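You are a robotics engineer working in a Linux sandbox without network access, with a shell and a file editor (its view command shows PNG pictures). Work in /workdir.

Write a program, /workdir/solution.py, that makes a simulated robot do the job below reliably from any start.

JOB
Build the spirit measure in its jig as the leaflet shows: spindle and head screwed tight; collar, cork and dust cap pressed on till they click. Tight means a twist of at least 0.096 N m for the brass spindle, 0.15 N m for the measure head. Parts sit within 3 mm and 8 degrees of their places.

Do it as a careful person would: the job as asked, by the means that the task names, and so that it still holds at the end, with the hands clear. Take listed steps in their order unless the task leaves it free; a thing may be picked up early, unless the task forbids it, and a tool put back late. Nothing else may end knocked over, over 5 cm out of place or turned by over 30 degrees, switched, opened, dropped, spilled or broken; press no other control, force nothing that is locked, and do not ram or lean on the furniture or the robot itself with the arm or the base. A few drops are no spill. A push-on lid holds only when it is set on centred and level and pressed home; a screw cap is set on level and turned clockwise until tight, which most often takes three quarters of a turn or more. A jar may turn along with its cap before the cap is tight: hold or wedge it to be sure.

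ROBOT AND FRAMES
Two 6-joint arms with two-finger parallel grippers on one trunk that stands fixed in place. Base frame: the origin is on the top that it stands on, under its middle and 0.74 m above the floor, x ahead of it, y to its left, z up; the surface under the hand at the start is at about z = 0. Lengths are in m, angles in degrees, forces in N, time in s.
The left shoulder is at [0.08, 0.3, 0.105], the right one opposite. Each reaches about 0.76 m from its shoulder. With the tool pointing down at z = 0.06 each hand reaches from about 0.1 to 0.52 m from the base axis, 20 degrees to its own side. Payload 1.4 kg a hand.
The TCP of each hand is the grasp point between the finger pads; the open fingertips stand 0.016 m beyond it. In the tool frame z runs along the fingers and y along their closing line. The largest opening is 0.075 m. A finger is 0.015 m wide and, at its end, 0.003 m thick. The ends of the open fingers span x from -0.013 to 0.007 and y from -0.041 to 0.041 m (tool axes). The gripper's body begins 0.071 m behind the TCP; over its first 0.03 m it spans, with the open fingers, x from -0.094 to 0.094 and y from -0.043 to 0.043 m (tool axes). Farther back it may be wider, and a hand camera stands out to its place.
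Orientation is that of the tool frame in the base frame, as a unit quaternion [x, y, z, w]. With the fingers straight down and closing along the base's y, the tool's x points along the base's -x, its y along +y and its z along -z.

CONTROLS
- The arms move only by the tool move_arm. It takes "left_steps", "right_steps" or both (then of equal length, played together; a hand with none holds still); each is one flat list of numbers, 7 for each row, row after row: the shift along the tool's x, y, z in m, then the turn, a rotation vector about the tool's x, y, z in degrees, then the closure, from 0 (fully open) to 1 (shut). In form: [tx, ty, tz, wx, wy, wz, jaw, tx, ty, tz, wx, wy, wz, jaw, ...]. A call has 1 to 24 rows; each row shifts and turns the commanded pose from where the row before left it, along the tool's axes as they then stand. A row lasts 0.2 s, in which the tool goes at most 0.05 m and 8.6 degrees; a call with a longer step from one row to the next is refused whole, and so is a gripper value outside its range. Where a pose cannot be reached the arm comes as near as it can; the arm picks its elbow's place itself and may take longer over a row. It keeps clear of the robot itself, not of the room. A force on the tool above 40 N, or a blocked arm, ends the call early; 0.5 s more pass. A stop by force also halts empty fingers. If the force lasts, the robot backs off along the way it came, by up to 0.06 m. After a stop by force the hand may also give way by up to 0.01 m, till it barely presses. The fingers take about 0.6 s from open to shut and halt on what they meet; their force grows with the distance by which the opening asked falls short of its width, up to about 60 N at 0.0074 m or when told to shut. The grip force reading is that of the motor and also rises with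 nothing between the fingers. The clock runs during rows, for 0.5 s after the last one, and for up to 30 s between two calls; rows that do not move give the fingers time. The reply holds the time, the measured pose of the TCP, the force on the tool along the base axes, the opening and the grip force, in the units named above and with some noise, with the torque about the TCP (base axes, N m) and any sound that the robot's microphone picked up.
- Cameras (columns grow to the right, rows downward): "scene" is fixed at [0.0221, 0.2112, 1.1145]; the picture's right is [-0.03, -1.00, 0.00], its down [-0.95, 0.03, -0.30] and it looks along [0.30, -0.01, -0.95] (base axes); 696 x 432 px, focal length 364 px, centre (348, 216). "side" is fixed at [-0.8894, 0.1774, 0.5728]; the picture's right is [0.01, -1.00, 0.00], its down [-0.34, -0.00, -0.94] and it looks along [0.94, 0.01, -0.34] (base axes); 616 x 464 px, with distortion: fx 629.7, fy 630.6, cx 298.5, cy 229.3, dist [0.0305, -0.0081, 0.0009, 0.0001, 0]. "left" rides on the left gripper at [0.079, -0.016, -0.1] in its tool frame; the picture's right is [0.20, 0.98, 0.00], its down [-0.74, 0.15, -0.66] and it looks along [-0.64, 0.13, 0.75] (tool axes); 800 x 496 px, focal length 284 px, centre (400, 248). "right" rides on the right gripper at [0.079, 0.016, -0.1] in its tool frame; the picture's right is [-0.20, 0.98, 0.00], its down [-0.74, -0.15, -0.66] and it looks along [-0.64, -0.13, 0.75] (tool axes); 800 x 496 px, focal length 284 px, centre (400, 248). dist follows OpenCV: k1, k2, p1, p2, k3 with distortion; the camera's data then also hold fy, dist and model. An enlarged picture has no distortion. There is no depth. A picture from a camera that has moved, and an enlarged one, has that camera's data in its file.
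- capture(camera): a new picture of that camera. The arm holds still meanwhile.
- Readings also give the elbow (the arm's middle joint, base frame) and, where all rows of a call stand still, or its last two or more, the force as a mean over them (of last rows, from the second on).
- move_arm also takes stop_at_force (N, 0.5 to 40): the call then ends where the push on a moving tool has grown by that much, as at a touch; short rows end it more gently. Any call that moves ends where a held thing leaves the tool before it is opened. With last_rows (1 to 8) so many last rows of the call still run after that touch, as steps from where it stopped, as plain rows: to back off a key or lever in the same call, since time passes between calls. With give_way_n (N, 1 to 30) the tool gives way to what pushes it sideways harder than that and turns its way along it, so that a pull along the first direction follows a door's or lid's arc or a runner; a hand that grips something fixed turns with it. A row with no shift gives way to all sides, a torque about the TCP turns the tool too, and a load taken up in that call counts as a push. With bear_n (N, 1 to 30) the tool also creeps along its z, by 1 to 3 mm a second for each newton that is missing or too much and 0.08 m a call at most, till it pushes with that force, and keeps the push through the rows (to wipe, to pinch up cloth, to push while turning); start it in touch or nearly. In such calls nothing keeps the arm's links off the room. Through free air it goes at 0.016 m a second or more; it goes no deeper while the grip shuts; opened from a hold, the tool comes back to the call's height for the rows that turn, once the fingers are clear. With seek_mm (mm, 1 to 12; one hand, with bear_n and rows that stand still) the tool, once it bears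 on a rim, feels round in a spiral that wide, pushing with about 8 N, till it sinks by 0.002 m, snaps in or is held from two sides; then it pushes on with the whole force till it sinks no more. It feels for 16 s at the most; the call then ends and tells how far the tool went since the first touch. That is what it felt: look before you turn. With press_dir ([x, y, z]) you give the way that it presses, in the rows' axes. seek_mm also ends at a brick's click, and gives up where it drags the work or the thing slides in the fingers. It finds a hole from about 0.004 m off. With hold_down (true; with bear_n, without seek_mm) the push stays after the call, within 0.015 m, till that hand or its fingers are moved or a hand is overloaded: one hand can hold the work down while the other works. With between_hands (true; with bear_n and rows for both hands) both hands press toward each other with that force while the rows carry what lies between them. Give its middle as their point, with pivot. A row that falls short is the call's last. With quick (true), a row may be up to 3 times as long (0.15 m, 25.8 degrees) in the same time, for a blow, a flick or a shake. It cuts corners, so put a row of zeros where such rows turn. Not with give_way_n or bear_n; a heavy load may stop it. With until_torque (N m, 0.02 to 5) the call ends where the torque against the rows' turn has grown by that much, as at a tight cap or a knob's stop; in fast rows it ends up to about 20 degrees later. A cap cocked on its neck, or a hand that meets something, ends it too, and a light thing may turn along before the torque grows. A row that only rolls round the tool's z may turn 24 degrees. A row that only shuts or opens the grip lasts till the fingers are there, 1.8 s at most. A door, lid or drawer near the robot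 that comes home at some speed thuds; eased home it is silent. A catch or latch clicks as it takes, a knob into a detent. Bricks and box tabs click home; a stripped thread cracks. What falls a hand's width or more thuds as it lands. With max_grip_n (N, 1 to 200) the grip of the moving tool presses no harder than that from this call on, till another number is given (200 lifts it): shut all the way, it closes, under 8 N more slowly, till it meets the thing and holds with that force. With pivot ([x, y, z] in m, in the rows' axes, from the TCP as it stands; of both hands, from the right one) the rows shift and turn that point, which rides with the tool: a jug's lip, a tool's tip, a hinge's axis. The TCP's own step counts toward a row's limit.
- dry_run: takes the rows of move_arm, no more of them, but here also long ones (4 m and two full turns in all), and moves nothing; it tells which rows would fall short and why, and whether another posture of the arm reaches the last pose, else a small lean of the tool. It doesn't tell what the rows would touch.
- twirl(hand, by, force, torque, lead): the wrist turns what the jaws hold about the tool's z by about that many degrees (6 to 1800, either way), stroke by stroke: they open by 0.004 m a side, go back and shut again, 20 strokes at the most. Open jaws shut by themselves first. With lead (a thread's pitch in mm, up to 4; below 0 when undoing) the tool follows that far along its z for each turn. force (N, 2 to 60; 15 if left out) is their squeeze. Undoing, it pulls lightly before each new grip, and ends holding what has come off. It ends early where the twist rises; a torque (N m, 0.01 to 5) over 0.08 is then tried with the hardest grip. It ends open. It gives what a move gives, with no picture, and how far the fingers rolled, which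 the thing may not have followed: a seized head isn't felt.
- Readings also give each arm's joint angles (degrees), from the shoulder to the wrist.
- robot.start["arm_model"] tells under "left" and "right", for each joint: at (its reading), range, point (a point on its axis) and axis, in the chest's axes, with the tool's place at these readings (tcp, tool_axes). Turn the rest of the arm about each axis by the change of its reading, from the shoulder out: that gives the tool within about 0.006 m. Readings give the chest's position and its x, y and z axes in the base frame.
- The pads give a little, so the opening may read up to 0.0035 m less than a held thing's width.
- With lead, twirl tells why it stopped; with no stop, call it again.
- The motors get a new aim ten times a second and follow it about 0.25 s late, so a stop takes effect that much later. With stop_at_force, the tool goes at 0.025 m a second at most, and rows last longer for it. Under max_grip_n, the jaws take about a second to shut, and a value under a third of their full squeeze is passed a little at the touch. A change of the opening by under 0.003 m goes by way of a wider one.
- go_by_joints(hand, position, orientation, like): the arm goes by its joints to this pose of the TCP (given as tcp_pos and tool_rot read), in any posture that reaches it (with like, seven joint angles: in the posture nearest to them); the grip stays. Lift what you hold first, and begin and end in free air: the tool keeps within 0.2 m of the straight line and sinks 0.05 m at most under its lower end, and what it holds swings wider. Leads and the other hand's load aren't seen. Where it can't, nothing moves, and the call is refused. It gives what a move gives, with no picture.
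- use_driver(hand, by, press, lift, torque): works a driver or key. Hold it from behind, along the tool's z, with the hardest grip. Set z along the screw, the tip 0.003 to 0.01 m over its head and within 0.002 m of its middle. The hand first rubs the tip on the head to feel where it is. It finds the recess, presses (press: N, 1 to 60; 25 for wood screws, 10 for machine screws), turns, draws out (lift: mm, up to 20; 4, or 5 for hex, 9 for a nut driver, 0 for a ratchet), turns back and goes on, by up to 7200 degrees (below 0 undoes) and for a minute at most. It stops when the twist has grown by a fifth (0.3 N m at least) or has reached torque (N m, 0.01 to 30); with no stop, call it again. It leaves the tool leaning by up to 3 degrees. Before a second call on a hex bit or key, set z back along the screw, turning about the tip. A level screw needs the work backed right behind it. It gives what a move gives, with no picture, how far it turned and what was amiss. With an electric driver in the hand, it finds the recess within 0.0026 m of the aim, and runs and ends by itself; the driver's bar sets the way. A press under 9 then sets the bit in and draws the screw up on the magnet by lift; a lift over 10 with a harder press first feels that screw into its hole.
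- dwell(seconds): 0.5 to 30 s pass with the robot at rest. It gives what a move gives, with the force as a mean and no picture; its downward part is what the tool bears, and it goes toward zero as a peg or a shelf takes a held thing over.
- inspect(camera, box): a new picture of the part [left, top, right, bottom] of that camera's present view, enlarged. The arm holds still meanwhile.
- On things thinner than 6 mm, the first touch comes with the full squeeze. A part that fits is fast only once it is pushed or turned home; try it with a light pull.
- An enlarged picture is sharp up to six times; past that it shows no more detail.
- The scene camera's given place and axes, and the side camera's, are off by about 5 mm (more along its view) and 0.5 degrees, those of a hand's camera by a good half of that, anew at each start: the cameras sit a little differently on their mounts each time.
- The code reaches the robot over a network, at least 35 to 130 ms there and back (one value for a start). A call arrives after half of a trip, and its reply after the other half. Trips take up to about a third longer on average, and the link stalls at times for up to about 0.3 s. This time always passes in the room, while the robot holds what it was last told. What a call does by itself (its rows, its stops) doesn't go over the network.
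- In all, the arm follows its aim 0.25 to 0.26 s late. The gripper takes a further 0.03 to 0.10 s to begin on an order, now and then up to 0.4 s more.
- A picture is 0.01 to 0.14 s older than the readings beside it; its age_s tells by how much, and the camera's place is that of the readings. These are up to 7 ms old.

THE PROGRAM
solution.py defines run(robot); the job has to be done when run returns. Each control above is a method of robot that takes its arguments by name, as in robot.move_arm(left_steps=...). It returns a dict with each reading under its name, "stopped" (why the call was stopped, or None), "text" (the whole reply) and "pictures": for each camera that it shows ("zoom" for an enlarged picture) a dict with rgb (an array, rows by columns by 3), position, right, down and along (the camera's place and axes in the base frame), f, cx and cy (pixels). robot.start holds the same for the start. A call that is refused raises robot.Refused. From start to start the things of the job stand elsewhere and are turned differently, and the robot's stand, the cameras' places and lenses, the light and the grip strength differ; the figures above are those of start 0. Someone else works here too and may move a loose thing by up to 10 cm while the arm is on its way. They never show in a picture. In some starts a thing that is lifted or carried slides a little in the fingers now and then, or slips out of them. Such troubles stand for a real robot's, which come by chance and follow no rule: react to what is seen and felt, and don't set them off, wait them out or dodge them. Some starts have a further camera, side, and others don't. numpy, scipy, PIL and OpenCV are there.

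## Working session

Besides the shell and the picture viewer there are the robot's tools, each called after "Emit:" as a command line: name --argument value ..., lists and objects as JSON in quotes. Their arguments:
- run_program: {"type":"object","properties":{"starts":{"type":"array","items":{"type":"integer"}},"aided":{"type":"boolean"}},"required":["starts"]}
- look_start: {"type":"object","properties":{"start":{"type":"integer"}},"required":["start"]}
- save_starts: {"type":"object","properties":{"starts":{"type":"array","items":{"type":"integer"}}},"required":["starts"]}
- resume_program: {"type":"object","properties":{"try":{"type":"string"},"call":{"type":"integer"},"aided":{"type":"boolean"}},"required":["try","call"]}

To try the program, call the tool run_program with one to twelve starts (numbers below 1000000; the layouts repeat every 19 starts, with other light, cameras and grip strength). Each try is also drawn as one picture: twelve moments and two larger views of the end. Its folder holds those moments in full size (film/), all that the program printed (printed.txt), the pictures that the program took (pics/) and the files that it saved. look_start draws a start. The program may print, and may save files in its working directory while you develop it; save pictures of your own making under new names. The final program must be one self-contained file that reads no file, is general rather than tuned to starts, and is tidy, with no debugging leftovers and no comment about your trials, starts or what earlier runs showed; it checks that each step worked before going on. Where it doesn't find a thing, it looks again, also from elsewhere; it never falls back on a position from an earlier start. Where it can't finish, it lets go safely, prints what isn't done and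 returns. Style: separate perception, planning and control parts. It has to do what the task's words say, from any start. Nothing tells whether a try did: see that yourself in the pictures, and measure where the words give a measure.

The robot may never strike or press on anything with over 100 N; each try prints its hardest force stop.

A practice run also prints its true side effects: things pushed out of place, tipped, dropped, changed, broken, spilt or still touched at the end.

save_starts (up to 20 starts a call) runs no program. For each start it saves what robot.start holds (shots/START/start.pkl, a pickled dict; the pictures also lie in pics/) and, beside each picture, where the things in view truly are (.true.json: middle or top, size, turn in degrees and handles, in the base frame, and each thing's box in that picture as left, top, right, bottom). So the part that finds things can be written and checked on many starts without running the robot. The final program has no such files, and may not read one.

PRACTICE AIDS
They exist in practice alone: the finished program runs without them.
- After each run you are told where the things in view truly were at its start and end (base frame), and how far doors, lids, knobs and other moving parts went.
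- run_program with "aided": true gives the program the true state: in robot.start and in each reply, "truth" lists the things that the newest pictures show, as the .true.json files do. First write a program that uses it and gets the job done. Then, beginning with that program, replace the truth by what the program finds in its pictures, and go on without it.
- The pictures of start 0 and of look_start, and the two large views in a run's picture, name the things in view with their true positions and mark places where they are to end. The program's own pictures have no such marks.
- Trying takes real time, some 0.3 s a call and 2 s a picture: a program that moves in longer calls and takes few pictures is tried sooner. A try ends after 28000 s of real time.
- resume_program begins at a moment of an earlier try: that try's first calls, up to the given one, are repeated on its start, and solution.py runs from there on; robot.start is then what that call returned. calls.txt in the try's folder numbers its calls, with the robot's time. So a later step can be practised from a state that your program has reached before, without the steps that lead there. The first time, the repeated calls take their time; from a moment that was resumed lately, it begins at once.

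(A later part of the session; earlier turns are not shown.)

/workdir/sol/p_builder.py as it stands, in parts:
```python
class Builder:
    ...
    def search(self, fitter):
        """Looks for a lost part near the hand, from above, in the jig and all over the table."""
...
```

Emit:
run_program --starts '[210,211,212,213,214,215,216,217]' --aided true

```text
start 210: the program ran to its end; ended at 1184 s after 734 calls; force stops 0; side effects: none; picture: runs/030_start210/film.png
truly, at the start (base frame, m): push bar middle [0.231, -0.237, 0.025], turned -164.0 degrees; return spring middle [0.312, -0.096, 0.009], turned -126.0 degrees; chrome housing middle [0.018, -0.11, 0.011], turned 126.0 degrees; red seal middle [0.174, -0.118, 0.015], turned -49.0 degrees; sight tube middle [0.435, -0.152, 0.017], turned -29.0 degrees; green seal middle [0.126, -0.062, 0.015], turned -49.0 degrees; brass spindle middle [0.259, -0.32, 0.027], turned -30.0 degrees; measure head middle [0.525, -0.161, 0.031], turned -56.0 degrees; copper collar middle [0.511, -0.337, 0.006], turned -67.0 degrees; tapered cork middle [0.26, -0.148, 0.014], turned 105.0 degrees; dust cap middle [0.295, -0.288, 0.007], turned 56.0 degrees; leaflet middle [0.6, -0.015, 0.133], turned -43.0 degrees; seal rest middle [0.15, -0.09, 0.006], turned -49.0 degrees
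truly, at the end (base frame, m): push bar middle [0.364, -0.202, 0.045], turned 135.0 degrees; return spring middle [0.365, -0.202, 0.043], turned -148.0 degrees; chrome housing middle [0.365, -0.202, 0.062], turned 71.0 degrees; red seal middle [0.364, -0.202, 0.062], turned -75.0 degrees; sight tube middle [0.365, -0.202, 0.081], turned -18.0 degrees; green seal middle [0.365, -0.202, 0.101], turned 79.0 degrees; brass spindle middle [0.364, -0.202, 0.087], turned 53.0 degrees; measure head middle [0.364, -0.202, 0.136], turned 5.0 degrees; copper collar middle [0.364, -0.202, 0.124], turned -51.0 degrees; tapered cork middle [0.364, -0.202, 0.144], turned 101.0 degrees; dust cap middle [0.364, -0.202, 0.165], turned 75.0 degrees; seal rest middle [0.152, -0.091, 0.006], turned -49.0 degrees
push bar: the right hand lost its part; trying again
push bar: no hand can take the push bar as it lies; trying again
sight tube: the right hand lost its part; trying again
green seal: the right hand lost its part; trying again
measure head: the right hand lost its part; trying again
The spirit measure is built.

start 211: the program ran to its end; ended at 2813 s after 1327 calls; force stops 0; side effects: none; picture: runs/030_start211/film.png
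truly, at the start (base frame, m): push bar middle [0.325, -0.296, 0.025], turned -93.0 degrees; return spring middle [0.412, 0.124, 0.009], turned 101.0 degrees; chrome housing middle [0.056, -0.106, 0.011], turned -4.0 degrees; red seal middle [0.196, -0.023, 0.015], turned -71.0 degrees; sight tube middle [0.633, -0.203, 0.017], turned -8.0 degrees; green seal middle [0.171, 0.046, 0.015], turned -71.0 degrees; brass spindle middle [0.45, -0.068, 0.027], turned 78.0 degrees; measure head middle [0.487, -0.28, 0.031], turned -167.0 degrees; copper collar middle [0.572, -0.341, 0.006], turned -19.0 degrees; tapered cork middle [0.297, -0.197, 0.014], turned 101.0 degrees; dust cap middle [0.594, -0.408, 0.007], turned 126.0 degrees; seal rest middle [0.184, 0.011, 0.006], turned -71.0 degrees; leaflet middle [0.668, -0.014, 0.133], turned -48.0 degrees
truly, at the end (base frame, m): push bar middle [0.399, -0.166, 0.045], turned -45.0 degrees; return spring middle [0.4, -0.166, 0.043], turned 54.0 degrees; chrome housing middle [0.375, -0.143, 0.041], turned -97.0 degrees; red seal middle [0.196, -0.023, 0.015], turned -71.0 degrees; sight tube middle [0.633, -0.203, 0.017], turned -8.0 degrees; green seal middle [0.171, 0.046, 0.015], turned -71.0 degrees; brass spindle middle [0.45, -0.068, 0.027], turned 78.0 degrees; measure head middle [0.487, -0.28, 0.031], turned -167.0 degrees; copper collar middle [0.572, -0.341, 0.006], turned -19.0 degrees; tapered cork middle [0.297, -0.197, 0.014], turned 101.0 degrees; dust cap middle [0.594, -0.408, 0.007], turned 126.0 degrees
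push bar: the right hand lost its part; trying again
chrome housing: the right hand lost its part; trying again
chrome housing: the chrome housing is not where it was seen; trying again
chrome housing: the chrome housing is not where it was seen; trying again
chrome housing: the chrome housing is not where it was seen; trying again
Stopping: the chrome housing could not be fitted.
Not fitted: chrome housing, brass spindle, red seal, sight tube, green seal, measure head, copper collar, tapered cork, dust cap.

start 212: the program ran to its end; ended at 1504 s after 838 calls; force stops 0; side effects: none; picture: runs/030_start212/film.png
truly, at the start (base frame, m): push bar middle [0.2, -0.169, 0.025], turned 100.0 degrees; return spring middle [0.403, 0.036, 0.009], turned 44.0 degrees; chrome housing middle [0.383, -0.037, 0.011], turned 95.0 degrees; red seal middle [0.331, 0.157, 0.015], turned -73.0 degrees; sight tube middle [0.277, -0.28, 0.017], turned 88.0 degrees; green seal middle [0.31, 0.227, 0.015], turned -73.0 degrees; brass spindle middle [0.172, 0.237, 0.027], turned 5.0 degrees; measure head middle [0.425, -0.241, 0.031], turned -164.0 degrees; copper collar middle [0.298, -0.539, 0.006], turned -168.0 degrees; tapered cork middle [0.501, -0.422, 0.014], turned -99.0 degrees; dust cap middle [0.351, -0.299, 0.007], turned -13.0 degrees; seal rest middle [0.321, 0.192, 0.006], turned -73.0 degrees; leaflet middle [0.629, -0.102, 0.133], turned -96.0 degrees
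truly, at the end (base frame, m): push bar middle [0.315, -0.15, 0.045], turned 90.0 degrees; return spring middle [0.315, -0.15, 0.043], turned 29.0 degrees; chrome housing middle [0.315, -0.15, 0.062], turned 85.0 degrees; red seal middle [0.315, -0.149, 0.062], turned -102.0 degrees; sight tube middle [0.315, -0.15, 0.081], turned 112.0 degrees; green seal middle [0.315, -0.149, 0.101], turned -171.0 degrees; brass spindle middle [0.315, -0.15, 0.087], turned -15.0 degrees; measure head middle [0.315, -0.15, 0.136], turned -52.0 degrees; copper collar middle [0.315, -0.15, 0.124], turned -92.0 degrees; tapered cork middle [0.315, -0.15, 0.144], turned -45.0 degrees; dust cap middle [0.315, -0.15, 0.165], turned 17.0 degrees; seal rest middle [0.315, 0.204, 0.006], turned -73.0 degrees
green seal: the left hand lost its part; trying again
copper collar: the right hand lost its part; trying again
tapered cork: the right hand lost its part; trying again
tapered cork: the fingers do not get to the tapered cork; trying again
tapered cork: the fingers do not get to the tapered cork; trying again
tapered cork: the fingers do not get to the tapered cork; trying again
tapered cork: the fingers do not get to the tapered cork; trying again
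tapered cork: the fingers do not get to the tapered cork; trying again
tapered cork: the tapered cork is not as it was seen; trying again
tapered cork: the fingers do not get to the tapered cork; trying again
tapered cork: the tapered cork is not where it was seen; trying again
The spirit measure is built.

start 213: the program ran to its end; ended at 1404 s after 762 calls; force stops 0; side effects: none; picture: runs/030_start213/film.png
truly, at the start (base frame, m): push bar middle [0.432, 0.032, 0.025], turned -139.0 degrees; return spring middle [0.204, -0.044, 0.009], turned -30.0 degrees; chrome housing middle [0.261, 0.321, 0.011], turned -65.0 degrees; red seal middle [0.266, 0.13, 0.015], turned -98.0 degrees; sight tube middle [0.244, -0.356, 0.017], turned 100.0 degrees; green seal middle [0.276, 0.204, 0.015], turned -98.0 degrees; brass spindle middle [0.259, -0.169, 0.027], turned -167.0 degrees; measure head middle [0.35, -0.202, 0.031], turned 87.0 degrees; copper collar middle [0.394, -0.098, 0.006], turned 32.0 degrees; tapered cork middle [0.297, -0.314, 0.014], turned 86.0 degrees; dust cap middle [0.249, -0.063, 0.007], turned -151.0 degrees; seal rest middle [0.271, 0.167, 0.006], turned -98.0 degrees; leaflet middle [0.6, 0.031, 0.133], turned -92.0 degrees
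truly, at the end (base frame, m): push bar middle [0.315, -0.051, 0.045], turned -91.0 degrees; return spring middle [0.315, -0.051, 0.043], turned -47.0 degrees; chrome housing middle [0.315, -0.051, 0.062], turned -133.0 degrees; red seal middle [0.315, -0.051, 0.062], turned -120.0 degrees; sight tube middle [0.315, -0.051, 0.081], turned -176.0 degrees; green seal middle [0.315, -0.051, 0.101], turned -128.0 degrees; brass spindle middle [0.315, -0.051, 0.087], turned -54.0 degrees; measure head middle [0.315, -0.051, 0.136], turned -173.0 degrees; copper collar middle [0.315, -0.05, 0.125], turned 25.0 degrees; tapered cork middle [0.297, -0.314, 0.014], turned 86.0 degrees; dust cap middle [0.249, -0.063, 0.007], turned -151.0 degrees; seal rest middle [0.271, 0.17, 0.006], turned -98.0 degrees
chrome housing: the left hand lost its part; trying again
brass spindle: the right hand lost its part; trying again
copper collar: the right hand lost its part; trying again
copper collar: the copper collar is not as it was seen; trying again
copper collar: the copper collar is not as it was seen; trying again
copper collar: the copper collar is not where it was seen; trying again
copper collar: the copper collar is not as it was seen; trying again
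copper collar: the copper collar is not as it was seen; trying again
copper collar: the copper collar is not as it was seen; trying again
copper collar: the copper collar is not as it was seen; trying again
copper collar: the copper collar is not as it was seen; trying again
copper collar: the copper collar is not as it was seen; trying again
copper collar: the copper collar is not as it was seen; trying again
copper collar: the copper collar is not as it was seen; trying again
Stopping: the copper collar could not be fitted.
Not fitted: copper collar, tapered cork, dust cap.

start 214: the program ran to its end; ended at 465 s after 279 calls; force stops 0; side effects: none; picture: runs/030_start214/film.png
truly, at the start (base frame, m): push bar middle [0.339, -0.031, 0.025], turned 100.0 degrees; return spring middle [0.379, 0.149, 0.009], turned 15.0 degrees; chrome housing middle [0.4, -0.194, 0.011], turned -2.0 degrees; red seal middle [0.23, -0.118, 0.015], turned -55.0 degrees; sight tube middle [0.224, -0.361, 0.017], turned -9.0 degrees; green seal middle [0.188, -0.057, 0.015], turned -55.0 degrees; brass spindle middle [0.188, -0.21, 0.027], turned 108.0 degrees; measure head middle [0.368, -0.328, 0.031], turned 47.0 degrees; copper collar middle [0.293, -0.354, 0.006], turned -111.0 degrees; tapered cork middle [0.104, -0.2, 0.014], turned 84.0 degrees; dust cap middle [0.329, -0.588, 0.007], turned -27.0 degrees; leaflet middle [0.558, -0.25, 0.133], turned -84.0 degrees; seal rest middle [0.209, -0.088, 0.006], turned -55.0 degrees
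truly, at the end (base frame, m): push bar middle [0.265, -0.25, 0.045], turned 90.0 degrees; return spring middle [0.266, -0.25, 0.043], turned -41.0 degrees; chrome housing middle [0.265, -0.25, 0.063], turned -13.0 degrees; red seal middle [0.23, -0.118, 0.015], turned -55.0 degrees; sight tube middle [0.224, -0.361, 0.017], turned -9.0 degrees; green seal middle [0.188, -0.057, 0.015], turned -55.0 degrees; brass spindle middle [0.16, -0.236, 0.008], turned 43.0 degrees; measure head middle [0.368, -0.328, 0.031], turned 47.0 degrees; copper collar middle [0.293, -0.354, 0.006], turned -111.0 degrees; tapered cork middle [0.104, -0.2, 0.014], turned 84.0 degrees; dust cap middle [0.329, -0.588, 0.007], turned -27.0 degrees; seal rest middle [0.209, -0.088, 0.006], turned -55.0 degrees
return spring: the left hand lost its part; trying again
chrome housing: the chrome housing is no longer there; trying again
chrome housing: the chrome housing is not where it was seen; trying again
chrome housing: the right hand lost its part; trying again
brass spindle: the right hand lost its part; trying again
brass spindle: no hand can take the brass spindle as it lies; trying again
brass spindle: no hand can take the brass spindle as it lies; trying again
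brass spindle: no hand can take the brass spindle as it lies; trying again
brass spindle: no hand can take the brass spindle as it lies; trying again
brass spindle: no hand can take the brass spindle as it lies; trying again
brass spindle: no hand can take the brass spindle as it lies; trying again
brass spindle: no hand can take the brass spindle as it lies; trying again
Stopping: the brass spindle could not be fitted.
Not fitted: brass spindle, red seal, sight tube, green seal, measure head, copper collar, tapered cork, dust cap.

start 215: the program ran to its end; ended at 1488 s after 839 calls; force stops 0; side effects: none; picture: runs/030_start215/film.png
truly, at the start (base frame, m): push bar middle [0.256, -0.131, 0.025], turned 154.0 degrees; return spring middle [0.159, -0.153, 0.009], turned -31.0 degrees; chrome housing middle [0.016, 0.139, 0.011], turned -156.0 degrees; red seal middle [0.351, 0.068, 0.015], turned -16.0 degrees; sight tube middle [0.45, -0.083, 0.017], turned -147.0 degrees; green seal middle [0.28, 0.089, 0.015], turned -16.0 degrees; brass spindle middle [0.294, -0.084, 0.027], turned 4.0 degrees; measure head middle [0.574, -0.308, 0.031], turned -14.0 degrees; copper collar middle [0.234, -0.214, 0.006], turned 53.0 degrees; tapered cork middle [0.392, -0.02, 0.014], turned -169.0 degrees; dust cap middle [0.512, -0.116, 0.007], turned -23.0 degrees; seal rest middle [0.316, 0.078, 0.006], turned -16.0 degrees; leaflet middle [0.676, -0.049, 0.133], turned -37.0 degrees
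truly, at the end (base frame, m): push bar middle [0.399, -0.166, 0.045], turned 134.0 degrees; return spring middle [0.4, -0.166, 0.043], turned -30.0 degrees; chrome housing middle [0.4, -0.166, 0.062], turned 175.0 degrees; red seal middle [0.4, -0.166, 0.062], turned -47.0 degrees; sight tube middle [0.4, -0.166, 0.081], turned -124.0 degrees; green seal middle [0.399, -0.166, 0.101], turned -56.0 degrees; brass spindle middle [0.399, -0.166, 0.087], turned 72.0 degrees; measure head middle [0.399, -0.166, 0.136], turned 82.0 degrees; copper collar middle [0.399, -0.166, 0.125], turned 79.0 degrees; tapered cork middle [0.392, -0.02, 0.014], turned -169.0 degrees; dust cap middle [0.512, -0.116, 0.007], turned -23.0 degrees
return spring: the right hand lost its part; trying again
chrome housing: the right hand lost its part; trying again
brass spindle: the right hand lost its part; trying again
brass spindle: the brass spindle is not where it was seen; trying again
measure head: the right hand lost its part; trying again
copper collar: the right hand lost its part; trying again
copper collar: the copper collar is not where it was seen; trying again
copper collar: the copper collar is not as it was seen; trying again
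copper collar: the copper collar is not as it was seen; trying again
copper collar: the fingers missed the copper collar; trying again
copper collar: the copper collar is not as it was seen; trying again
copper collar: the fingers do not get to the copper collar; trying again
copper collar: the copper collar is not as it was seen; trying again
copper collar: the fingers missed the copper collar; trying again
copper collar: the copper collar is not as it was seen; trying again
copper collar: the fingers missed the copper collar; trying again
copper collar: the copper collar is not as it was seen; trying again
Stopping: the copper collar could not be fitted.
Not fitted: copper collar, tapered cork, dust cap.

start 216: the program ran to its end; ended at 685 s after 426 calls; force stops 0; side effects: none; picture: runs/030_start216/film.png
truly, at the start (base frame, m): push bar middle [0.394, -0.005, 0.025], turned -74.0 degrees; return spring middle [0.251, -0.292, 0.009], turned 91.0 degrees; chrome housing middle [0.155, 0.009, 0.011], turned -24.0 degrees; red seal middle [0.255, 0.054, 0.015], turned -38.0 degrees; sight tube middle [0.464, -0.562, 0.017], turned -146.0 degrees; green seal middle [0.197, 0.099, 0.015], turned -38.0 degrees; brass spindle middle [0.256, -0.2, 0.027], turned -169.0 degrees; measure head middle [0.47, -0.287, 0.031], turned 164.0 degrees; copper collar middle [0.255, -0.377, 0.006], turned -26.0 degrees; tapered cork middle [0.471, -0.039, 0.014], turned 0.0 degrees; dust cap middle [0.63, -0.406, 0.007], turned -85.0 degrees; seal rest middle [0.226, 0.077, 0.006], turned -38.0 degrees; leaflet middle [0.553, 0.125, 0.133], turned -51.0 degrees
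truly, at the end (base frame, m): push bar middle [0.4, -0.167, 0.045], turned -46.0 degrees; return spring middle [0.4, -0.167, 0.043], turned 126.0 degrees; chrome housing middle [0.4, -0.167, 0.063], turned -75.0 degrees; red seal middle [0.401, -0.166, 0.062], turned -77.0 degrees; sight tube middle [0.652, -0.289, 0.02], turned -156.0 degrees; green seal middle [0.196, 0.1, 0.015], turned -38.0 degrees; brass spindle middle [0.4, -0.167, 0.087], turned -85.0 degrees; measure head middle [0.47, -0.286, 0.031], turned 164.0 degrees; copper collar middle [0.255, -0.377, 0.006], turned -26.0 degrees; tapered cork middle [0.471, -0.039, 0.014], turned 0.0 degrees; dust cap middle [0.63, -0.406, 0.007], turned -85.0 degrees
sight tube: the right hand lost its part; trying again
sight tube: no hand can take the sight tube as it lies; trying again
sight tube: no hand can take the sight tube as it lies; trying again
sight tube: no hand can take the sight tube as it lies; trying again
sight tube: no hand can take the sight tube as it lies; trying again
sight tube: no hand can take the sight tube as it lies; trying again
sight tube: no hand can take the sight tube as it lies; trying again
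sight tube: no hand can take the sight tube as it lies; trying again
Stopping: the sight tube could not be fitted.
Not fitted: sight tube, green seal, measure head, copper collar, tapered cork, dust cap.

start 217: the program ran to its end; ended at 1897 s after 983 calls; force stops 0; side effects: none; picture: runs/030_start217/film.png
truly, at the start (base frame, m): push bar middle [0.411, 0.01, 0.025], turned 139.0 degrees; return spring middle [0.434, -0.114, 0.009], turned 131.0 degrees; chrome housing middle [0.251, 0.225, 0.011], turned 67.0 degrees; red seal middle [0.399, 0.128, 0.015], turned -92.0 degrees; sight tube middle [0.187, -0.12, 0.017], turned 14.0 degrees; green seal middle [0.401, 0.202, 0.015], turned -92.0 degrees; brass spindle middle [0.19, 0.205, 0.027], turned 38.0 degrees; measure head middle [0.234, -0.456, 0.031], turned 140.0 degrees; copper collar middle [0.423, -0.327, 0.006], turned -104.0 degrees; tapered cork middle [0.293, -0.374, 0.014], turned -109.0 degrees; dust cap middle [0.319, -0.293, 0.007], turned 119.0 degrees; seal rest middle [0.4, 0.165, 0.006], turned -92.0 degrees; leaflet middle [0.604, -0.114, 0.133], turned -88.0 degrees
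truly, at the end (base frame, m): push bar middle [0.315, -0.15, 0.045], turned 90.0 degrees; return spring middle [0.315, -0.15, 0.043], turned 149.0 degrees; chrome housing middle [0.315, -0.15, 0.062], turned 33.0 degrees; red seal middle [0.315, -0.15, 0.062], turned 170.0 degrees; sight tube middle [0.316, -0.15, 0.081], turned -10.0 degrees; green seal middle [0.315, -0.149, 0.101], turned -162.0 degrees; measure head middle [0.315, -0.15, 0.136], turned -64.0 degrees; copper collar middle [0.315, -0.15, 0.124], turned -71.0 degrees; tapered cork middle [0.334, -0.238, 0.014], turned -78.0 degrees; dust cap middle [0.319, -0.293, 0.007], turned 119.0 degrees; seal rest middle [0.398, 0.179, 0.006], turned -92.0 degrees
chrome housing: the left hand lost its part; trying again
brass spindle: the right hand lost its part; trying again
green seal: the left hand lost its part; trying again
measure head: the right hand lost its part; trying again
tapered cork: the right hand lost its part; trying again
tapered cork: the fingers missed the tapered cork; trying again
tapered cork: the tapered cork is not as it was seen; trying again
tapered cork: the fingers do not get to the tapered cork; trying again
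tapered cork: the tapered cork is not as it was seen; trying again
tapered cork: the fingers do not get to the tapered cork; trying again
tapered cork: the fingers do not get to the tapered cork; trying again
tapered cork: the fingers do not get to the tapered cork; trying again
tapered cork: the fingers do not get to the tapered cork; trying again
tapered cork: the tapered cork is not as it was seen; trying again
tapered cork: the fingers do not get to the tapered cork; trying again
tapered cork: the tapered cork is not as it was seen; trying again
Stopping: the tapered cork could not be fitted.
Not fitted: tapered cork, dust cap.
```

```bash
cd /workdir; grep -c TESTDROP runs/030_*/notes.txt; for s in 213 215; do echo "== $s"; awk '/===== copper/,0' runs/030_start$s/notes.txt | grep -v checkpoint | cut -c1-175 | head -42; done
```

```text
runs/030_start210/notes.txt:4
runs/030_start211/notes.txt:2
runs/030_start212/notes.txt:3
runs/030_start213/notes.txt:3
runs/030_start214/notes.txt:3
runs/030_start215/notes.txt:5
runs/030_start216/notes.txt:1
runs/030_start217/notes.txt:5
== 213
 1020 ===== copper collar
 1020 grasp right 18.00 45.95 grip 3.50
[170]  1028 seen: collar 0.54/1 
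[171]  1028 locate copper collar 0.76 [ 0.29  0.08 -0.27] z -1.26
[172]  1028 locate copper collar 0.73 [-0.04  0.01  0.04] z -1.22
 1028 reach [ -0.17  -0.42 -65.51]
[173]  1032 locate copper collar 0.72 [-0.5   0.18  0.27] z -0.95
 1032 reach [-2.88 -0.1  -1.06]
 1033 reach [1.06 0.81 0.01]
 1036 shut copper collar 36.00 16.50
[174]  1038 held copper collar 0.87 [ 3.7  -0.01 21.14] [ 0.89 -0.01  0.27] [-17.2   -0.13]
 1044 check 0.90 0.04
[175]  1044 stack 0.52 [-1.87 -2.07  0.17  0.34 -0.14 -0.11]
 1044 guide 0.60 267 [  0.88   0.28 104.73] [ 0.02 -0.01]
 1052 TESTDROP at [ 0.32 -0.05  0.17] from jig 0.00
 1052 FAILURE copper collar the right hand lost its part
 1052    true copper collar [0.119, 0.131] yaw 24.00 tilt 0 [0.315, -0.051]
[176]  1056 seen: collar 0.29/-166!! 
[177]  1072 attitude copper collar 0.63 159 0.50 3.46  lean 59.50 [261.48 117.23   3.81] low -15.10
 1072 grasp left -20.00 -9.05 grip -2.61
[178]  1085 seen: cap 0.64/6 
[179]  1085 locate copper collar 0.28 [-1.25 -0.54  0.1 ] z 0.86
 1085 FAILURE copper collar the copper collar is not as it was seen
 1085    true copper collar [0.119, 0.131] yaw 25.00 tilt 0 [0.315, -0.05]
[180]  1092 attitude copper collar 0.45 128 0.61 1.81  lean 79.09 [249.31 102.48  -0.84] low -20.44
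 1105 grasp right 48.00 76.84 grip 2.23
[181]  1116 seen:  
[182]  1116 locate copper collar 0.09 [11.39 16.58  7.7 ] z 5.72
 1116 FAILURE copper collar the copper collar is not as it was seen
 1116    true copper collar [0.119, 0.131] yaw 25.00 tilt 0 [0.315, -0.05]
[183]  1136 attitude copper collar 0.28 162 0.61 0.79  lean 75.63 [249.99 104.59   7.6 ] low -12.05
 1136 FAILURE copper collar the copper collar is not where it was seen
 1136    true copper collar [0.119, 0.131] yaw 25.00 tilt 0 [0.315, -0.05]
[184]  1141 seen: cap 0.76/4 
[185]  1149 seen: collar 0.27/-167!!, cork 0.66/3, cap 0.82/1 
[186]  1161 attitude copper collar 0.58 160 0.48 2.93  lean 121.92 [259.46 120.2   10.15] low -8.62
 1161 grasp left -20.00 -8.86 grip -5.00
[187]  1175 seen: cap 0.63/4 
[188]  1175 locate copper collar 0.26 [ 4.6  -4.48  0.29] z 7.27
 1175 FAILURE copper collar the copper collar is not as it was seen
 1175    true copper collar [0.119, 0.131] yaw 25.00 tilt 0 [0.315, -0.05]
[189]  1182 attitude copper collar 0.61 159 0.52 3.37  lean 120.71 [263.22 116.3    0.26] low -18.63
== 215
 1018 ===== copper collar
 1018 grasp right 18.00 -3.23 grip 3.50
[171]  1025 seen: collar 0.53/3, cork 0.71/2 
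[172]  1025 locate copper collar 0.80 [-0.2   0.06  0.39] z -0.50
[173]  1025 locate copper collar 0.78 [-0.17  0.04  0.26] z -0.24
 1025 reach [  3.54  -0.91 -61.64]
[174]  1029 locate copper collar 0.69 [-0.68 -0.22  0.19] z -0.04
 1029 reach [-1.44  0.41 -0.75]
 1032 shut copper collar 37.10 16.30
[175]  1034 held copper collar 0.92 [ 5.64 -0.06 20.77] [ 0.14 -0.06 -0.01] [-18.24   0.15]
 1041 check 0.92 0.29
[176]  1041 stack 0.64 [ 0.9  -0.98  0.19  0.22  0.24 -0.05]
 1041 guide 0.61 275 [ -0.49   0.33 104.7 ] [-0.06  0.01]
 1049 TESTDROP at [ 0.4  -0.16  0.18] from jig 0.00
 1050 FAILURE copper collar the right hand lost its part
 1050    true copper collar [0.119, 0.131] yaw 79.00 tilt 0 [0.399, -0.165]
[177]  1053 seen: collar 0.21/-209!!, cork 0.64/2 
[178]  1062 seen: collar 0.34/38!!, cork 0.60/5, cap 0.84/4 
[179]  1076 attitude copper collar 0.28 162 0.74 0.93  lean 144.95 [348.7   50.03  27.43] low 12.19
 1076 FAILURE copper collar the copper collar is not where it was seen
 1076    true copper collar [0.119, 0.131] yaw 79.00 tilt 0 [0.399, -0.166]
[180]  1080 seen: cork 0.60/4, cap 0.72/4 
[181]  1090 seen: collar 0.29/-303!!, cork 0.60/4, cap 0.84/0 
[182]  1104 attitude copper collar 0.56 163 0.54 3.00  lean 138.61 [253.29  77.3   31.89] low 15.49
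 1104 grasp right 4.00 73.41 grip -5.00
[183]  1114 seen: cork 0.59/4 
[184]  1114 locate copper collar 0.28 [5.58 0.46 0.64] z 28.03
 1114 FAILURE copper collar the copper collar is not as it was seen
 1114    true copper collar [0.119, 0.131] yaw 79.00 tilt 0 [0.399, -0.166]
[185]  1122 attitude copper collar 0.58 158 0.60 3.36  lean 136.56 [250.02  62.53  30.34] low 13.60
 1122 grasp right 0.00 73.30 grip -5.00
[186]  1132 seen: cork 0.57/0 
[187]  1132 locate copper collar 0.23 [ 9.1  16.82  1.95] z 27.93
 1132 FAILURE copper collar the copper collar is not as it was seen
 1132    true copper collar [0.119, 0.131] yaw 79.00 tilt 0 [0.399, -0.166]
[188]  1139 attitude copper collar 0.53 163 0.62 2.95  lean 79.70 [240.14  71.77  24.22] low 4.63
 1139 grasp right -44.00 163.45 grip -2.00
[189]  1157 seen:  
[190]  1157 locate copper collar 0.53 [-8.6   4.66 -0.02] z 25.27
[191]  1157 locate copper collar 0.31 [0.11 0.29 0.  ] z 25.27
 1160 reach [ -0.48  -0.51 -40.44]
[192]  1162 locate copper collar 0.12 [-1.15 -0.52 -5.3 ] z 19.98
```

```bash
cd /workdir && cat > tmp/att_stat.py <<'E'
import glob,re,numpy as np
for f in sorted(glob.glob('/workdir/runs/02[6-9]*/notes.txt')+glob.glob('/workdir/runs/03*/notes.txt')):
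    last={}
    for l in open(f):
        m=re.search(r'true (\w+ \w+) \[(\S+), (\S+)\] yaw (\S+) tilt (\S+) \[(\S+), (\S+)\]',l)
        if m: last[m[1]]=[float(x) for x in m.groups()[1:]]
        m=re.match(r'\[(\d+)\] +\d+ attitude (\w+ \w+) (\S+) (\S+) (\S+) (\S+) (rests)? ?lean (\S+) \[ *(\S+) +(\S+) +(\S+) *\] low (\S+)',l)
        if m and m[2] in last:
            t=last[m[2]]; d=np.hypot(float(m[9])-t[4]*1000,float(m[10])-t[5]*1000)
            print('%s:%-3s %-8s sup %s n %-4s col %s merit %-5s %s lean %4.0f/%3.0f low %5.1f/%3.0f  d %.0f %s'%(f.split('/')[-2].replace('_start','.'),m[1],m[2].split()[1],m[3],m[4],m[5],m[6],'R' if m[7] else '-',float(m[8]),t[3],float(m[12]),t[0]*1000,d,'FALSE' if d>25 else ''))
E
python tmp/att_stat.py | grep FALSE | sort -k10 -n -r | head -14; echo; python tmp/att_stat.py | grep -v FALSE | sort -k10 -n | head -40; python tmp/att_stat.py | grep -vc FALSE
```

```text
028.5:58  spindle  sup 0.79 n 154  col 0.91 merit 8.52  - lean   93/  0 low   1.0/  0  d 253 FALSE
028.5:65  spindle  sup 0.76 n 162  col 0.94 merit 8.41  - lean    1/  0 low  -3.0/  0  d 274 FALSE
028.5:112 head     sup 0.58 n 290  col 0.83 merit 5.96  - lean    1/  0 low  -2.0/  0  d 145 FALSE
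028.5:99  cork     sup 0.66 n 143  col 0.93 merit 5.87  - lean    1/  0 low  -2.5/  0  d 382 FALSE
030.215:220 collar   sup 0.62 n 163  col 0.74 merit 4.58  - lean   81/  0 low -21.4/119  d 287 FALSE
030.215:204 collar   sup 0.61 n 161  col 0.73 merit 4.44  - lean   82/  0 low -16.3/119  d 298 FALSE
030.215:212 collar   sup 0.61 n 160  col 0.73 merit 4.39  - lean   80/  0 low -21.2/119  d 293 FALSE
028.5:93  cork     sup 0.59 n 138  col 0.84 merit 4.23  - lean   91/  0 low   3.2/  0  d 305 FALSE
030.213:195 collar   sup 0.60 n 164  col 0.63 merit 3.85  - lean  103/  0 low -30.4/119  d 164 FALSE
030.215:207 collar   sup 0.61 n 159  col 0.59 merit 3.71  - lean   71/  0 low -17.6/119  d 297 FALSE
030.213:177 collar   sup 0.63 n 159  col 0.50 merit 3.46  - lean   60/  0 low -15.1/119  d 177 FALSE
030.213:189 collar   sup 0.61 n 159  col 0.52 merit 3.37  - lean  121/  0 low -18.6/119  d 174 FALSE
030.215:185 collar   sup 0.58 n 158  col 0.60 merit 3.36  - lean  137/  0 low  13.6/119  d 273 FALSE
030.213:204 collar   sup 0.60 n 163  col 0.47 merit 3.06  - lean  121/  0 low  -6.7/119  d 181 FALSE

028.9:154 spring   sup 0.58 n 107  col 0.61 merit 2.85  - lean  104/ 90 low   1.2/ -3  d 5 
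028.0:60  bar      sup 0.48 n 265  col 0.58 merit 2.90  - lean    1/  0 low  -3.9/  0  d 1 
028.9:149 spring   sup 0.58 n 130  col 0.64 merit 3.22  - lean  172/ 90 low   0.1/ -3  d 4 
026.93:7   housing  sup 0.50 n 347  col 0.74 merit 4.42  - lean   93/ 90 low   1.2/ -3  d 3 
028.5:45  spring   sup 0.62 n 122  col 0.89 merit 4.64  - lean    1/180 low  -0.0/  0  d 5 
028.5:39  spring   sup 0.61 n 125  col 0.93 merit 4.70  - lean  173/180 low  -1.2/  0  d 4 
028.0:35  spring   sup 0.72 n 122  col 0.78 merit 5.61  - lean    1/  0 low   2.2/  0  d 4 
030.210:31  bar      sup 0.60 n 272  col 0.78 merit 5.86  - lean   98/102 low  -7.2/ -8  d 3 
028.2:43  spindle  sup 0.71 n 165  col 0.77 merit 6.30  - lean  120/ 95 low -16.5/ -7  d 4 
028.9:138 cork     sup 0.74 n 131  col 0.80 merit 6.30  - lean   95/ 94 low  -4.9/ -6  d 3 
028.9:133 cork     sup 0.74 n 131  col 0.81 merit 6.38  - lean   95/ 94 low  -4.7/ -6  d 2 
028.9:141 cork     sup 0.76 n 133  col 0.80 merit 6.60  - lean   95/ 94 low  -5.1/ -6  d 3 
028.2:95  cork     sup 0.73 n 139  col 0.86 merit 6.63  - lean   93/ 94 low  -4.4/ -5  d 1 
028.9:160 spring   sup 0.76 n 124  col 0.82 merit 6.64  - lean    6/  0 low   1.4/  0  d 3 
028.0:53  bar      sup 0.63 n 268  col 0.83 merit 6.71  - lean  100/102 low  -0.6/ -8  d 2 
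028.9:125 bar      sup 0.64 n 268  col 0.86 merit 7.07  - lean  102/102 low  -3.6/ -8  d 2 
028.9:135 cork     sup 0.77 n 138  col 0.83 merit 7.08  - lean   95/ 94 low  -5.0/ -6  d 1 
028.2:114 head     sup 0.63 n 288  col 0.88 merit 7.38  - lean    1/  0 low  -1.9/  0  d 3 
028.9:76  spindle  sup 0.74 n 158  col 0.90 merit 7.49  - lean   93/ 95 low  -0.8/ -6  d 3 
030.216:114 tube     sup 0.58 n 238  col 0.80 merit 7.78  R lean   90/ 90 low  -1.7/ -6  d 4 
028.2:46  spindle  sup 0.77 n 154  col 0.85 merit 7.79  - lean   97/ 95 low  -5.4/ -7  d 4 
030.216:120 tube     sup 0.59 n 237  col 0.79 merit 7.88  R lean   90/ 90 low  -1.4/ -6  d 5 
030.216:122 tube     sup 0.59 n 239  col 0.80 merit 7.94  R lean   90/ 90 low  -1.8/ -6  d 4 
028.0:73  tube     sup 0.70 n 239  col 0.84 merit 8.00  - lean   91/ 90 low  -0.1/ -6  d 1 
028.9:101 bar      sup 0.67 n 276  col 0.86 merit 8.01  - lean  102/102 low  -2.8/-11  d 1 
028.9:113 bar      sup 0.68 n 275  col 0.86 merit 8.12  - lean  102/102 low  -2.6/-10  d 1 
030.216:112 tube     sup 0.59 n 239  col 0.81 merit 8.18  R lean   90/ 90 low  -1.5/ -6  d 5 
028.9:32  head     sup 0.69 n 289  col 0.83 merit 8.41  - lean    1/  0 low  -2.7/  0  d 2 
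030.213:71  spindle  sup 0.67 n 160  col 0.80 merit 8.41  R lean    0/  0 low   0.1/  0  d 1 
030.216:118 tube     sup 0.60 n 238  col 0.80 merit 8.44  R lean   90/ 90 low  -1.6/ -6  d 3 
030.216:108 tube     sup 0.60 n 239  col 0.80 merit 8.46  R lean   90/ 90 low  -2.1/ -6  d 3 
028.9:70  spindle  sup 0.78 n 158  col 0.91 merit 8.57  - lean   93/ 95 low  -0.9/ -6  d 4 
028.2:101 cork     sup 0.86 n 141  col 0.78 merit 8.64  - lean    0/  0 low  -2.8/  0  d 3 
028.2:52  spindle  sup 0.80 n 162  col 0.86 merit 8.65  - lean    1/  0 low  -1.5/  0  d 2 
030.210:29  bar      sup 0.72 n 246  col 0.86 merit 8.73  - lean   99/102 low  -4.8/ -8  d 1 
028.9:52  collar   sup 0.76 n 188  col 0.91 merit 8.74  - lean  179/  0 low   1.6/  0  d 5 
028.9:107 bar      sup 0.71 n 262  col 0.87 merit 8.76  - lean  104/102 low  -1.9/-15  d 1 
028.2:89  cork     sup 0.87 n 141  col 0.80 merit 9.13  - lean  180/180 low  -0.9/  0  d 4 
028.9:119 bar      sup 0.73 n 261  col 0.86 merit 9.21  - lean  103/102 low  -2.1/-14  d 0 
028.9:82  spindle  sup 0.81 n 163  col 0.90 merit 9.25  - lean    1/  0 low  -2.8/  0  d 2 
74
```

```bash
cd /workdir && echo == 217; awk '/===== tapered/,0' runs/030_start217/notes.txt | grep -v checkpoint | awk '/TESTDROP/,0' | cut -c1-150 | head -48; echo == 211;  awk '/===== chrome/,0' runs/030_start211/notes.txt | grep -v "checkpoint\|seen:" | awk '/TESTDROP/,0' | cut -c1-150 | head -20
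```

```text
== 217
 1317 TESTDROP at [ 0.33 -0.18  0.21] from jig 0.03
 1318 FAILURE tapered cork the right hand lost its part
 1318    true tapered cork [0.0, 0.028] yaw -78.00 tilt 0 [0.334, -0.238]
[211]  1321 seen: cork 0.32/-338!!, cap 0.41/62!! 
[212]  1336 attitude tapered cork 0.51 140 0.59 2.42  lean 58.95 [394.74 106.14  17.5 ] low 0.31
 1336 grasp left -4.00 -2.14 grip -5.00
[213]  1368 seen:  
[214]  1368 locate tapered cork 0.43 [-11.34  -4.89  -0.03] z 10.25
[215]  1368 locate tapered cork 0.42 [ 0.01 -0.07  0.  ] z 10.25
 1371 reach [ -0.64   1.   -56.47]
[216]  1373 locate tapered cork 0.13 [ 0.24  0.5  -0.62] z 9.63
 1373 reach [-0.33 -0.44  1.19]
 1375 reach [ 1.8  -0.41  0.26]
 1378 shut tapered cork 0.20 19.80
 1378 FAILURE tapered cork the fingers missed the tapered cork
 1378    true tapered cork [0.0, 0.028] yaw -78.00 tilt 0 [0.334, -0.238]
[217]  1400 attitude tapered cork 0.41 138 0.55 1.50  lean 126.76 [402.89 119.79   2.63] low -13.40
 1419 grasp left 44.00 358.26 grip -0.29
[218]  1426 seen:  
[219]  1426 locate tapered cork 0.17 [ -5.14 -18.44  -2.63] z 8.37
 1426 FAILURE tapered cork the tapered cork is not as it was seen
 1426    true tapered cork [0.0, 0.028] yaw -78.00 tilt 0 [0.334, -0.238]
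[220]  1448 attitude tapered cork 0.46 140 0.58 1.94  lean 57.93 [400.64 134.52   7.06] low -10.22
 1479 grasp left -4.00 -2.03 grip -5.00
[221]  1487 seen:  
[222]  1487 locate tapered cork 0.46 [-5.78  3.14  0.58] z 0.21
[223]  1487 locate tapered cork 0.46 [0.06 0.14 0.03] z 0.23
 1487 reach [ -2.56   2.88 -66.63]
[224]  1490 locate tapered cork 0.42 [-0.57  0.14 -1.64] z -1.41
 1490 reach [ 2.68  0.37 -7.96]
 1492 SHORT [ 0.04  0.23  1.21 -2.11 -0.23 -0.07]
[225]  1492 locate tapered cork 0.43 [ 0.42  0.19 -0.52] z -1.93
 1492 reach [ 2.81  0.19 -8.32]
 1494 SHORT [ 0.1   0.37  1.1  -2.11 -0.23 -0.03]
[226]  1494 locate tapered cork 0.44 [ 0.08  0.14 -0.48] z -2.41
 1494 reach [ 3.02  0.16 -8.74]
 1496 SHORT [ 0.14  0.42  1.1  -2.17 -0.25 -0.02]
[227]  1496 locate tapered cork 0.46 [ 0.04  0.26 -0.33] z -2.74
 1496 reach [ 3.13  0.49 -8.99]
 1498 SHORT [ 0.23  0.49  1.11 -2.15 -0.27  0.01]
[228]  1498 locate tapered cork 0.46 [-0.09  0.01 -0.26] z -3.00
 1498 reach [ 3.25  0.95 -9.27]
 1499 SHORT [ 0.23  0.51  1.13 -2.18 -0.27  0.  ]
[229]  1499 locate tapered cork 0.46 [ 0.01 -0.02 -0.15] z -3.15
 1499 reach [ 3.3   0.91 -9.41]
 1501 SHORT [ 0.21  0.52  1.14 -2.21 -0.32 -0.01]
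[230]  1501 locate tapered cork 0.44 [ 0.07 -0.04 -0.07] z -3.22
 1501 reach [ 3.34  0.91 -9.49]
== 211
  288 TESTDROP at [ 0.4  -0.16  0.12] from jig 0.00
  288 FAILURE chrome housing the right hand lost its part
  288    true chrome housing [0.026, 0.057] yaw -97.00 tilt 8 [0.375, -0.143]
[66]   313 stack 0.47 [ 0.63  2.02 -0.23 -0.05  0.    0.05]
[67]   313 seat chrome housing 0.11 [-0.09  0.08 51.49] [-0.16  0.34]
[68]   313 stack 0.50 [ 0.65  2.04 -0.32 -0.1   0.    0.06]
[69]   313 seat chrome housing 0.12 [-0.11  0.08 51.56] [-0.29  0.27]
[70]   313 attitude chrome housing 0.22 612 0.39 0.68  lean 85.71 [ 393.81 -175.53   56.27] low 31.62
[71]   344 attitude chrome housing 0.14 319 0.85 0.57 rests lean 89.89 [-16.48 -24.2   24.16] low 0.14
  344 FAILURE chrome housing the chrome housing is not where it was seen
  344    true chrome housing [0.026, 0.057] yaw -97.00 tilt 8 [0.375, -0.143]
[74]   377 stack 0.51 [ 0.78  1.97 -0.63 -0.04  0.02  0.04]
[75]   377 seat chrome housing 0.10 [-0.    0.01 51.51] [ 0.03 -0.14]
[76]   377 stack 0.50 [ 1.    1.87 -0.64 -0.08  0.03  0.06]
[77]   377 seat chrome housing 0.10 [ 0.01  0.02 51.66] [0.11 0.08]
[78]   377 attitude chrome housing 0.23 618 0.43 0.83  lean 86.70 [ 393.22 -175.4    55.66] low 31.15
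[79]   404 attitude chrome housing 0.27 347 0.49 0.91  lean 87.41 [44.43 -0.14 27.85] low 3.44
  404 FAILURE chrome housing the chrome housing is not where it was seen
  404    true chrome housing [0.026, 0.057] yaw -97.00 tilt 8 [0.375, -0.143]
[82]   438 stack 0.50 [ 0.83  2.11 -0.3  -0.03 -0.05  0.03]
```

```bash
cd /workdir && cat show.py | head -30; for s in 214 216 212; do echo == $s; tac runs/030_start$s/notes.txt | awk '{print} /TESTDROP/{exit}' | tac | grep -v "checkpoint\|reach\|SHORT" | cut -c1-150 | head -12; done; grep -n "^\[6[3-9]\]\|^\[7[0-3]\]" runs/030_start211/notes.txt | cut -c1-150
```

```text
#!/usr/bin/env python3
# usage: show.py cols scale run:idx,idx ...
exec(open('/workdir/tmp/lib.py').read())
import os
if os.path.exists('/workdir/tmp/a.png'): os.remove('/workdir/tmp/a.png')
ims=[]
for a in sys.argv[3:]:
    r,ix=a.split(':'); L=load(r)
    for i in ix.split(','):
        for j in (range(int(i.split('-')[0]),int(i.split('-')[1])+1) if '-' in i else [int(i)]):
            e=L[j]; v=e['view'](); ims.append(draw(v,e['bodies'],e['others'],text=f"{r[-7:]}[{j}] "+e['text'][:60],flip=v.size[0]==800,k=float(sys.argv[2])))
sheet(ims,int(sys.argv[1]))
== 214
  346 TESTDROP at [ 0.26 -0.25  0.13] from jig 0.00
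  346 FAILURE brass spindle the right hand lost its part
  346    true brass spindle [-0.008, 0.023] yaw 43.00 tilt 95 [0.16, -0.236]
[72]   349 seen: spindle 0.66/-28!!, red 0.54/2, green 0.46/2, head 0.33/3, cork 0.52/1 
[73]   370 attitude brass spindle 0.84 165 0.92 10.10  lean 96.55 [ 160.52 -233.2    11.59] low 3.72
  370 FAILURE brass spindle no hand can take the brass spindle as it lies
  370    true brass spindle [-0.008, 0.023] yaw 43.00 tilt 95 [0.16, -0.236]
[74]   377 seen: spindle 0.63/-26!!, tube 0.38/6, head 0.59/5, cork 0.69/5 
[75]   382 attitude brass spindle 0.83 147 0.95 14.28 rests lean 95.52 [ 158.57 -236.5     8.23] low 0.66
  382 FAILURE brass spindle no hand can take the brass spindle as it lies
  382    true brass spindle [-0.008, 0.023] yaw 43.00 tilt 95 [0.16, -0.236]
[76]   390 seen: spindle 0.60/-26!!, red 0.32/3, tube 0.38/5, cork 0.46/5 
== 216
  606 TESTDROP at [ 0.46 -0.27  0.18] from jig 0.12
  607 FAILURE sight tube the right hand lost its part
  607    true sight tube [-0.006, 0.046] yaw -156.00 tilt 90 [0.652, -0.289]
[107]   608 seen: tube 0.36/-18, head 0.58/2, cork 0.29/1, cap 0.78/3 
[108]   612 attitude sight tube 0.60 239 0.80 8.46 rests lean 90.33 [ 654.75 -290.85   17.97] low -2.12
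  612 FAILURE sight tube no hand can take the sight tube as it lies
  612    true sight tube [-0.006, 0.046] yaw -156.00 tilt 90 [0.652, -0.289]
[109]   617 seen: tube 0.31/-14, cap 0.71/1 
[110]   620 attitude sight tube 0.69 239 0.81 11.15 rests lean 90.56 [ 653.28 -289.75   19.18] low -0.97
  620 FAILURE sight tube no hand can take the sight tube as it lies
  620    true sight tube [-0.006, 0.046] yaw -156.00 tilt 90 [0.652, -0.289]
[111]   625 seen: tube 0.32/-16, cap 0.71/1 
== 212
 1020 TESTDROP at [ 0.32 -0.15  0.19] from jig 0.00
 1020 FAILURE tapered cork the right hand lost its part
 1020    true tapered cork [0.131, 0.159] yaw -46.00 tilt 0 [0.315, -0.149]
[177]  1023 seen: cork 0.31/-279!!, cap 0.68/1 
[178]  1036 attitude tapered cork 0.48 138 0.61 2.25  lean 64.35 [331.8  146.12   7.33] low -9.29
 1036 grasp left -12.00 16.21 grip -5.00
[179]  1066 seen:  
[180]  1066 locate tapered cork 0.43 [ -2.19 -15.19  -0.03] z 1.24
[181]  1066 locate tapered cork 0.41 [0.09 0.04 0.03] z 1.27
[182]  1071 locate tapered cork 0.18 [ 0.4  -0.41 -1.07] z 0.20
 1083 FAILURE tapered cork the fingers do not get to the tapered cork
 1083    true tapered cork [0.131, 0.159] yaw -46.00 tilt 0 [0.315, -0.149]
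137:[63]   277 held chrome housing 0.60 [ 6.11  0.   20.41] [ 0.08  0.   -0.25] [-18.93  -0.19]
142:[64]   291 seen: spindle 0.66/1, tube 0.30/2, head 0.55/2, collar 0.48/4, cap 0.80/4 
143:[65]   300 seen: housing 0.24/-386!!, spindle 0.61/1, red 0.68/0, tube 0.55/0, green 0.58/13, head 0.43/2, collar 0.82/0, cork 0.63/3, cap 0.86/6 
144:[66]   313 stack 0.47 [ 0.63  2.02 -0.23 -0.05  0.    0.05]
145:[67]   313 seat chrome housing 0.11 [-0.09  0.08 51.49] [-0.16  0.34]
146:[68]   313 stack 0.50 [ 0.65  2.04 -0.32 -0.1   0.    0.06]
147:[69]   313 seat chrome housing 0.12 [-0.11  0.08 51.56] [-0.29  0.27]
148:[70]   313 attitude chrome housing 0.22 612 0.39 0.68  lean 85.71 [ 393.81 -175.53   56.27] low 31.62
149:[71]   344 attitude chrome housing 0.14 319 0.85 0.57 rests lean 89.89 [-16.48 -24.2   24.16] low 0.14
153:[72]   353 seen: red 0.38/16, green 0.52/21 
154:[73]   364 seen: housing 0.19/-368!!, spindle 0.61/0, red 0.68/0, tube 0.55/0, green 0.58/0, head 0.43/0, collar 0.82/0, cork 0.63/0, cap 0.86/0 
```

```bash
cd /workdir && ./show.py 2 0.8 030_start211:64,70 030_start214:72 030_start216:107 030_start217:211,212
```

```text
(no output)
```

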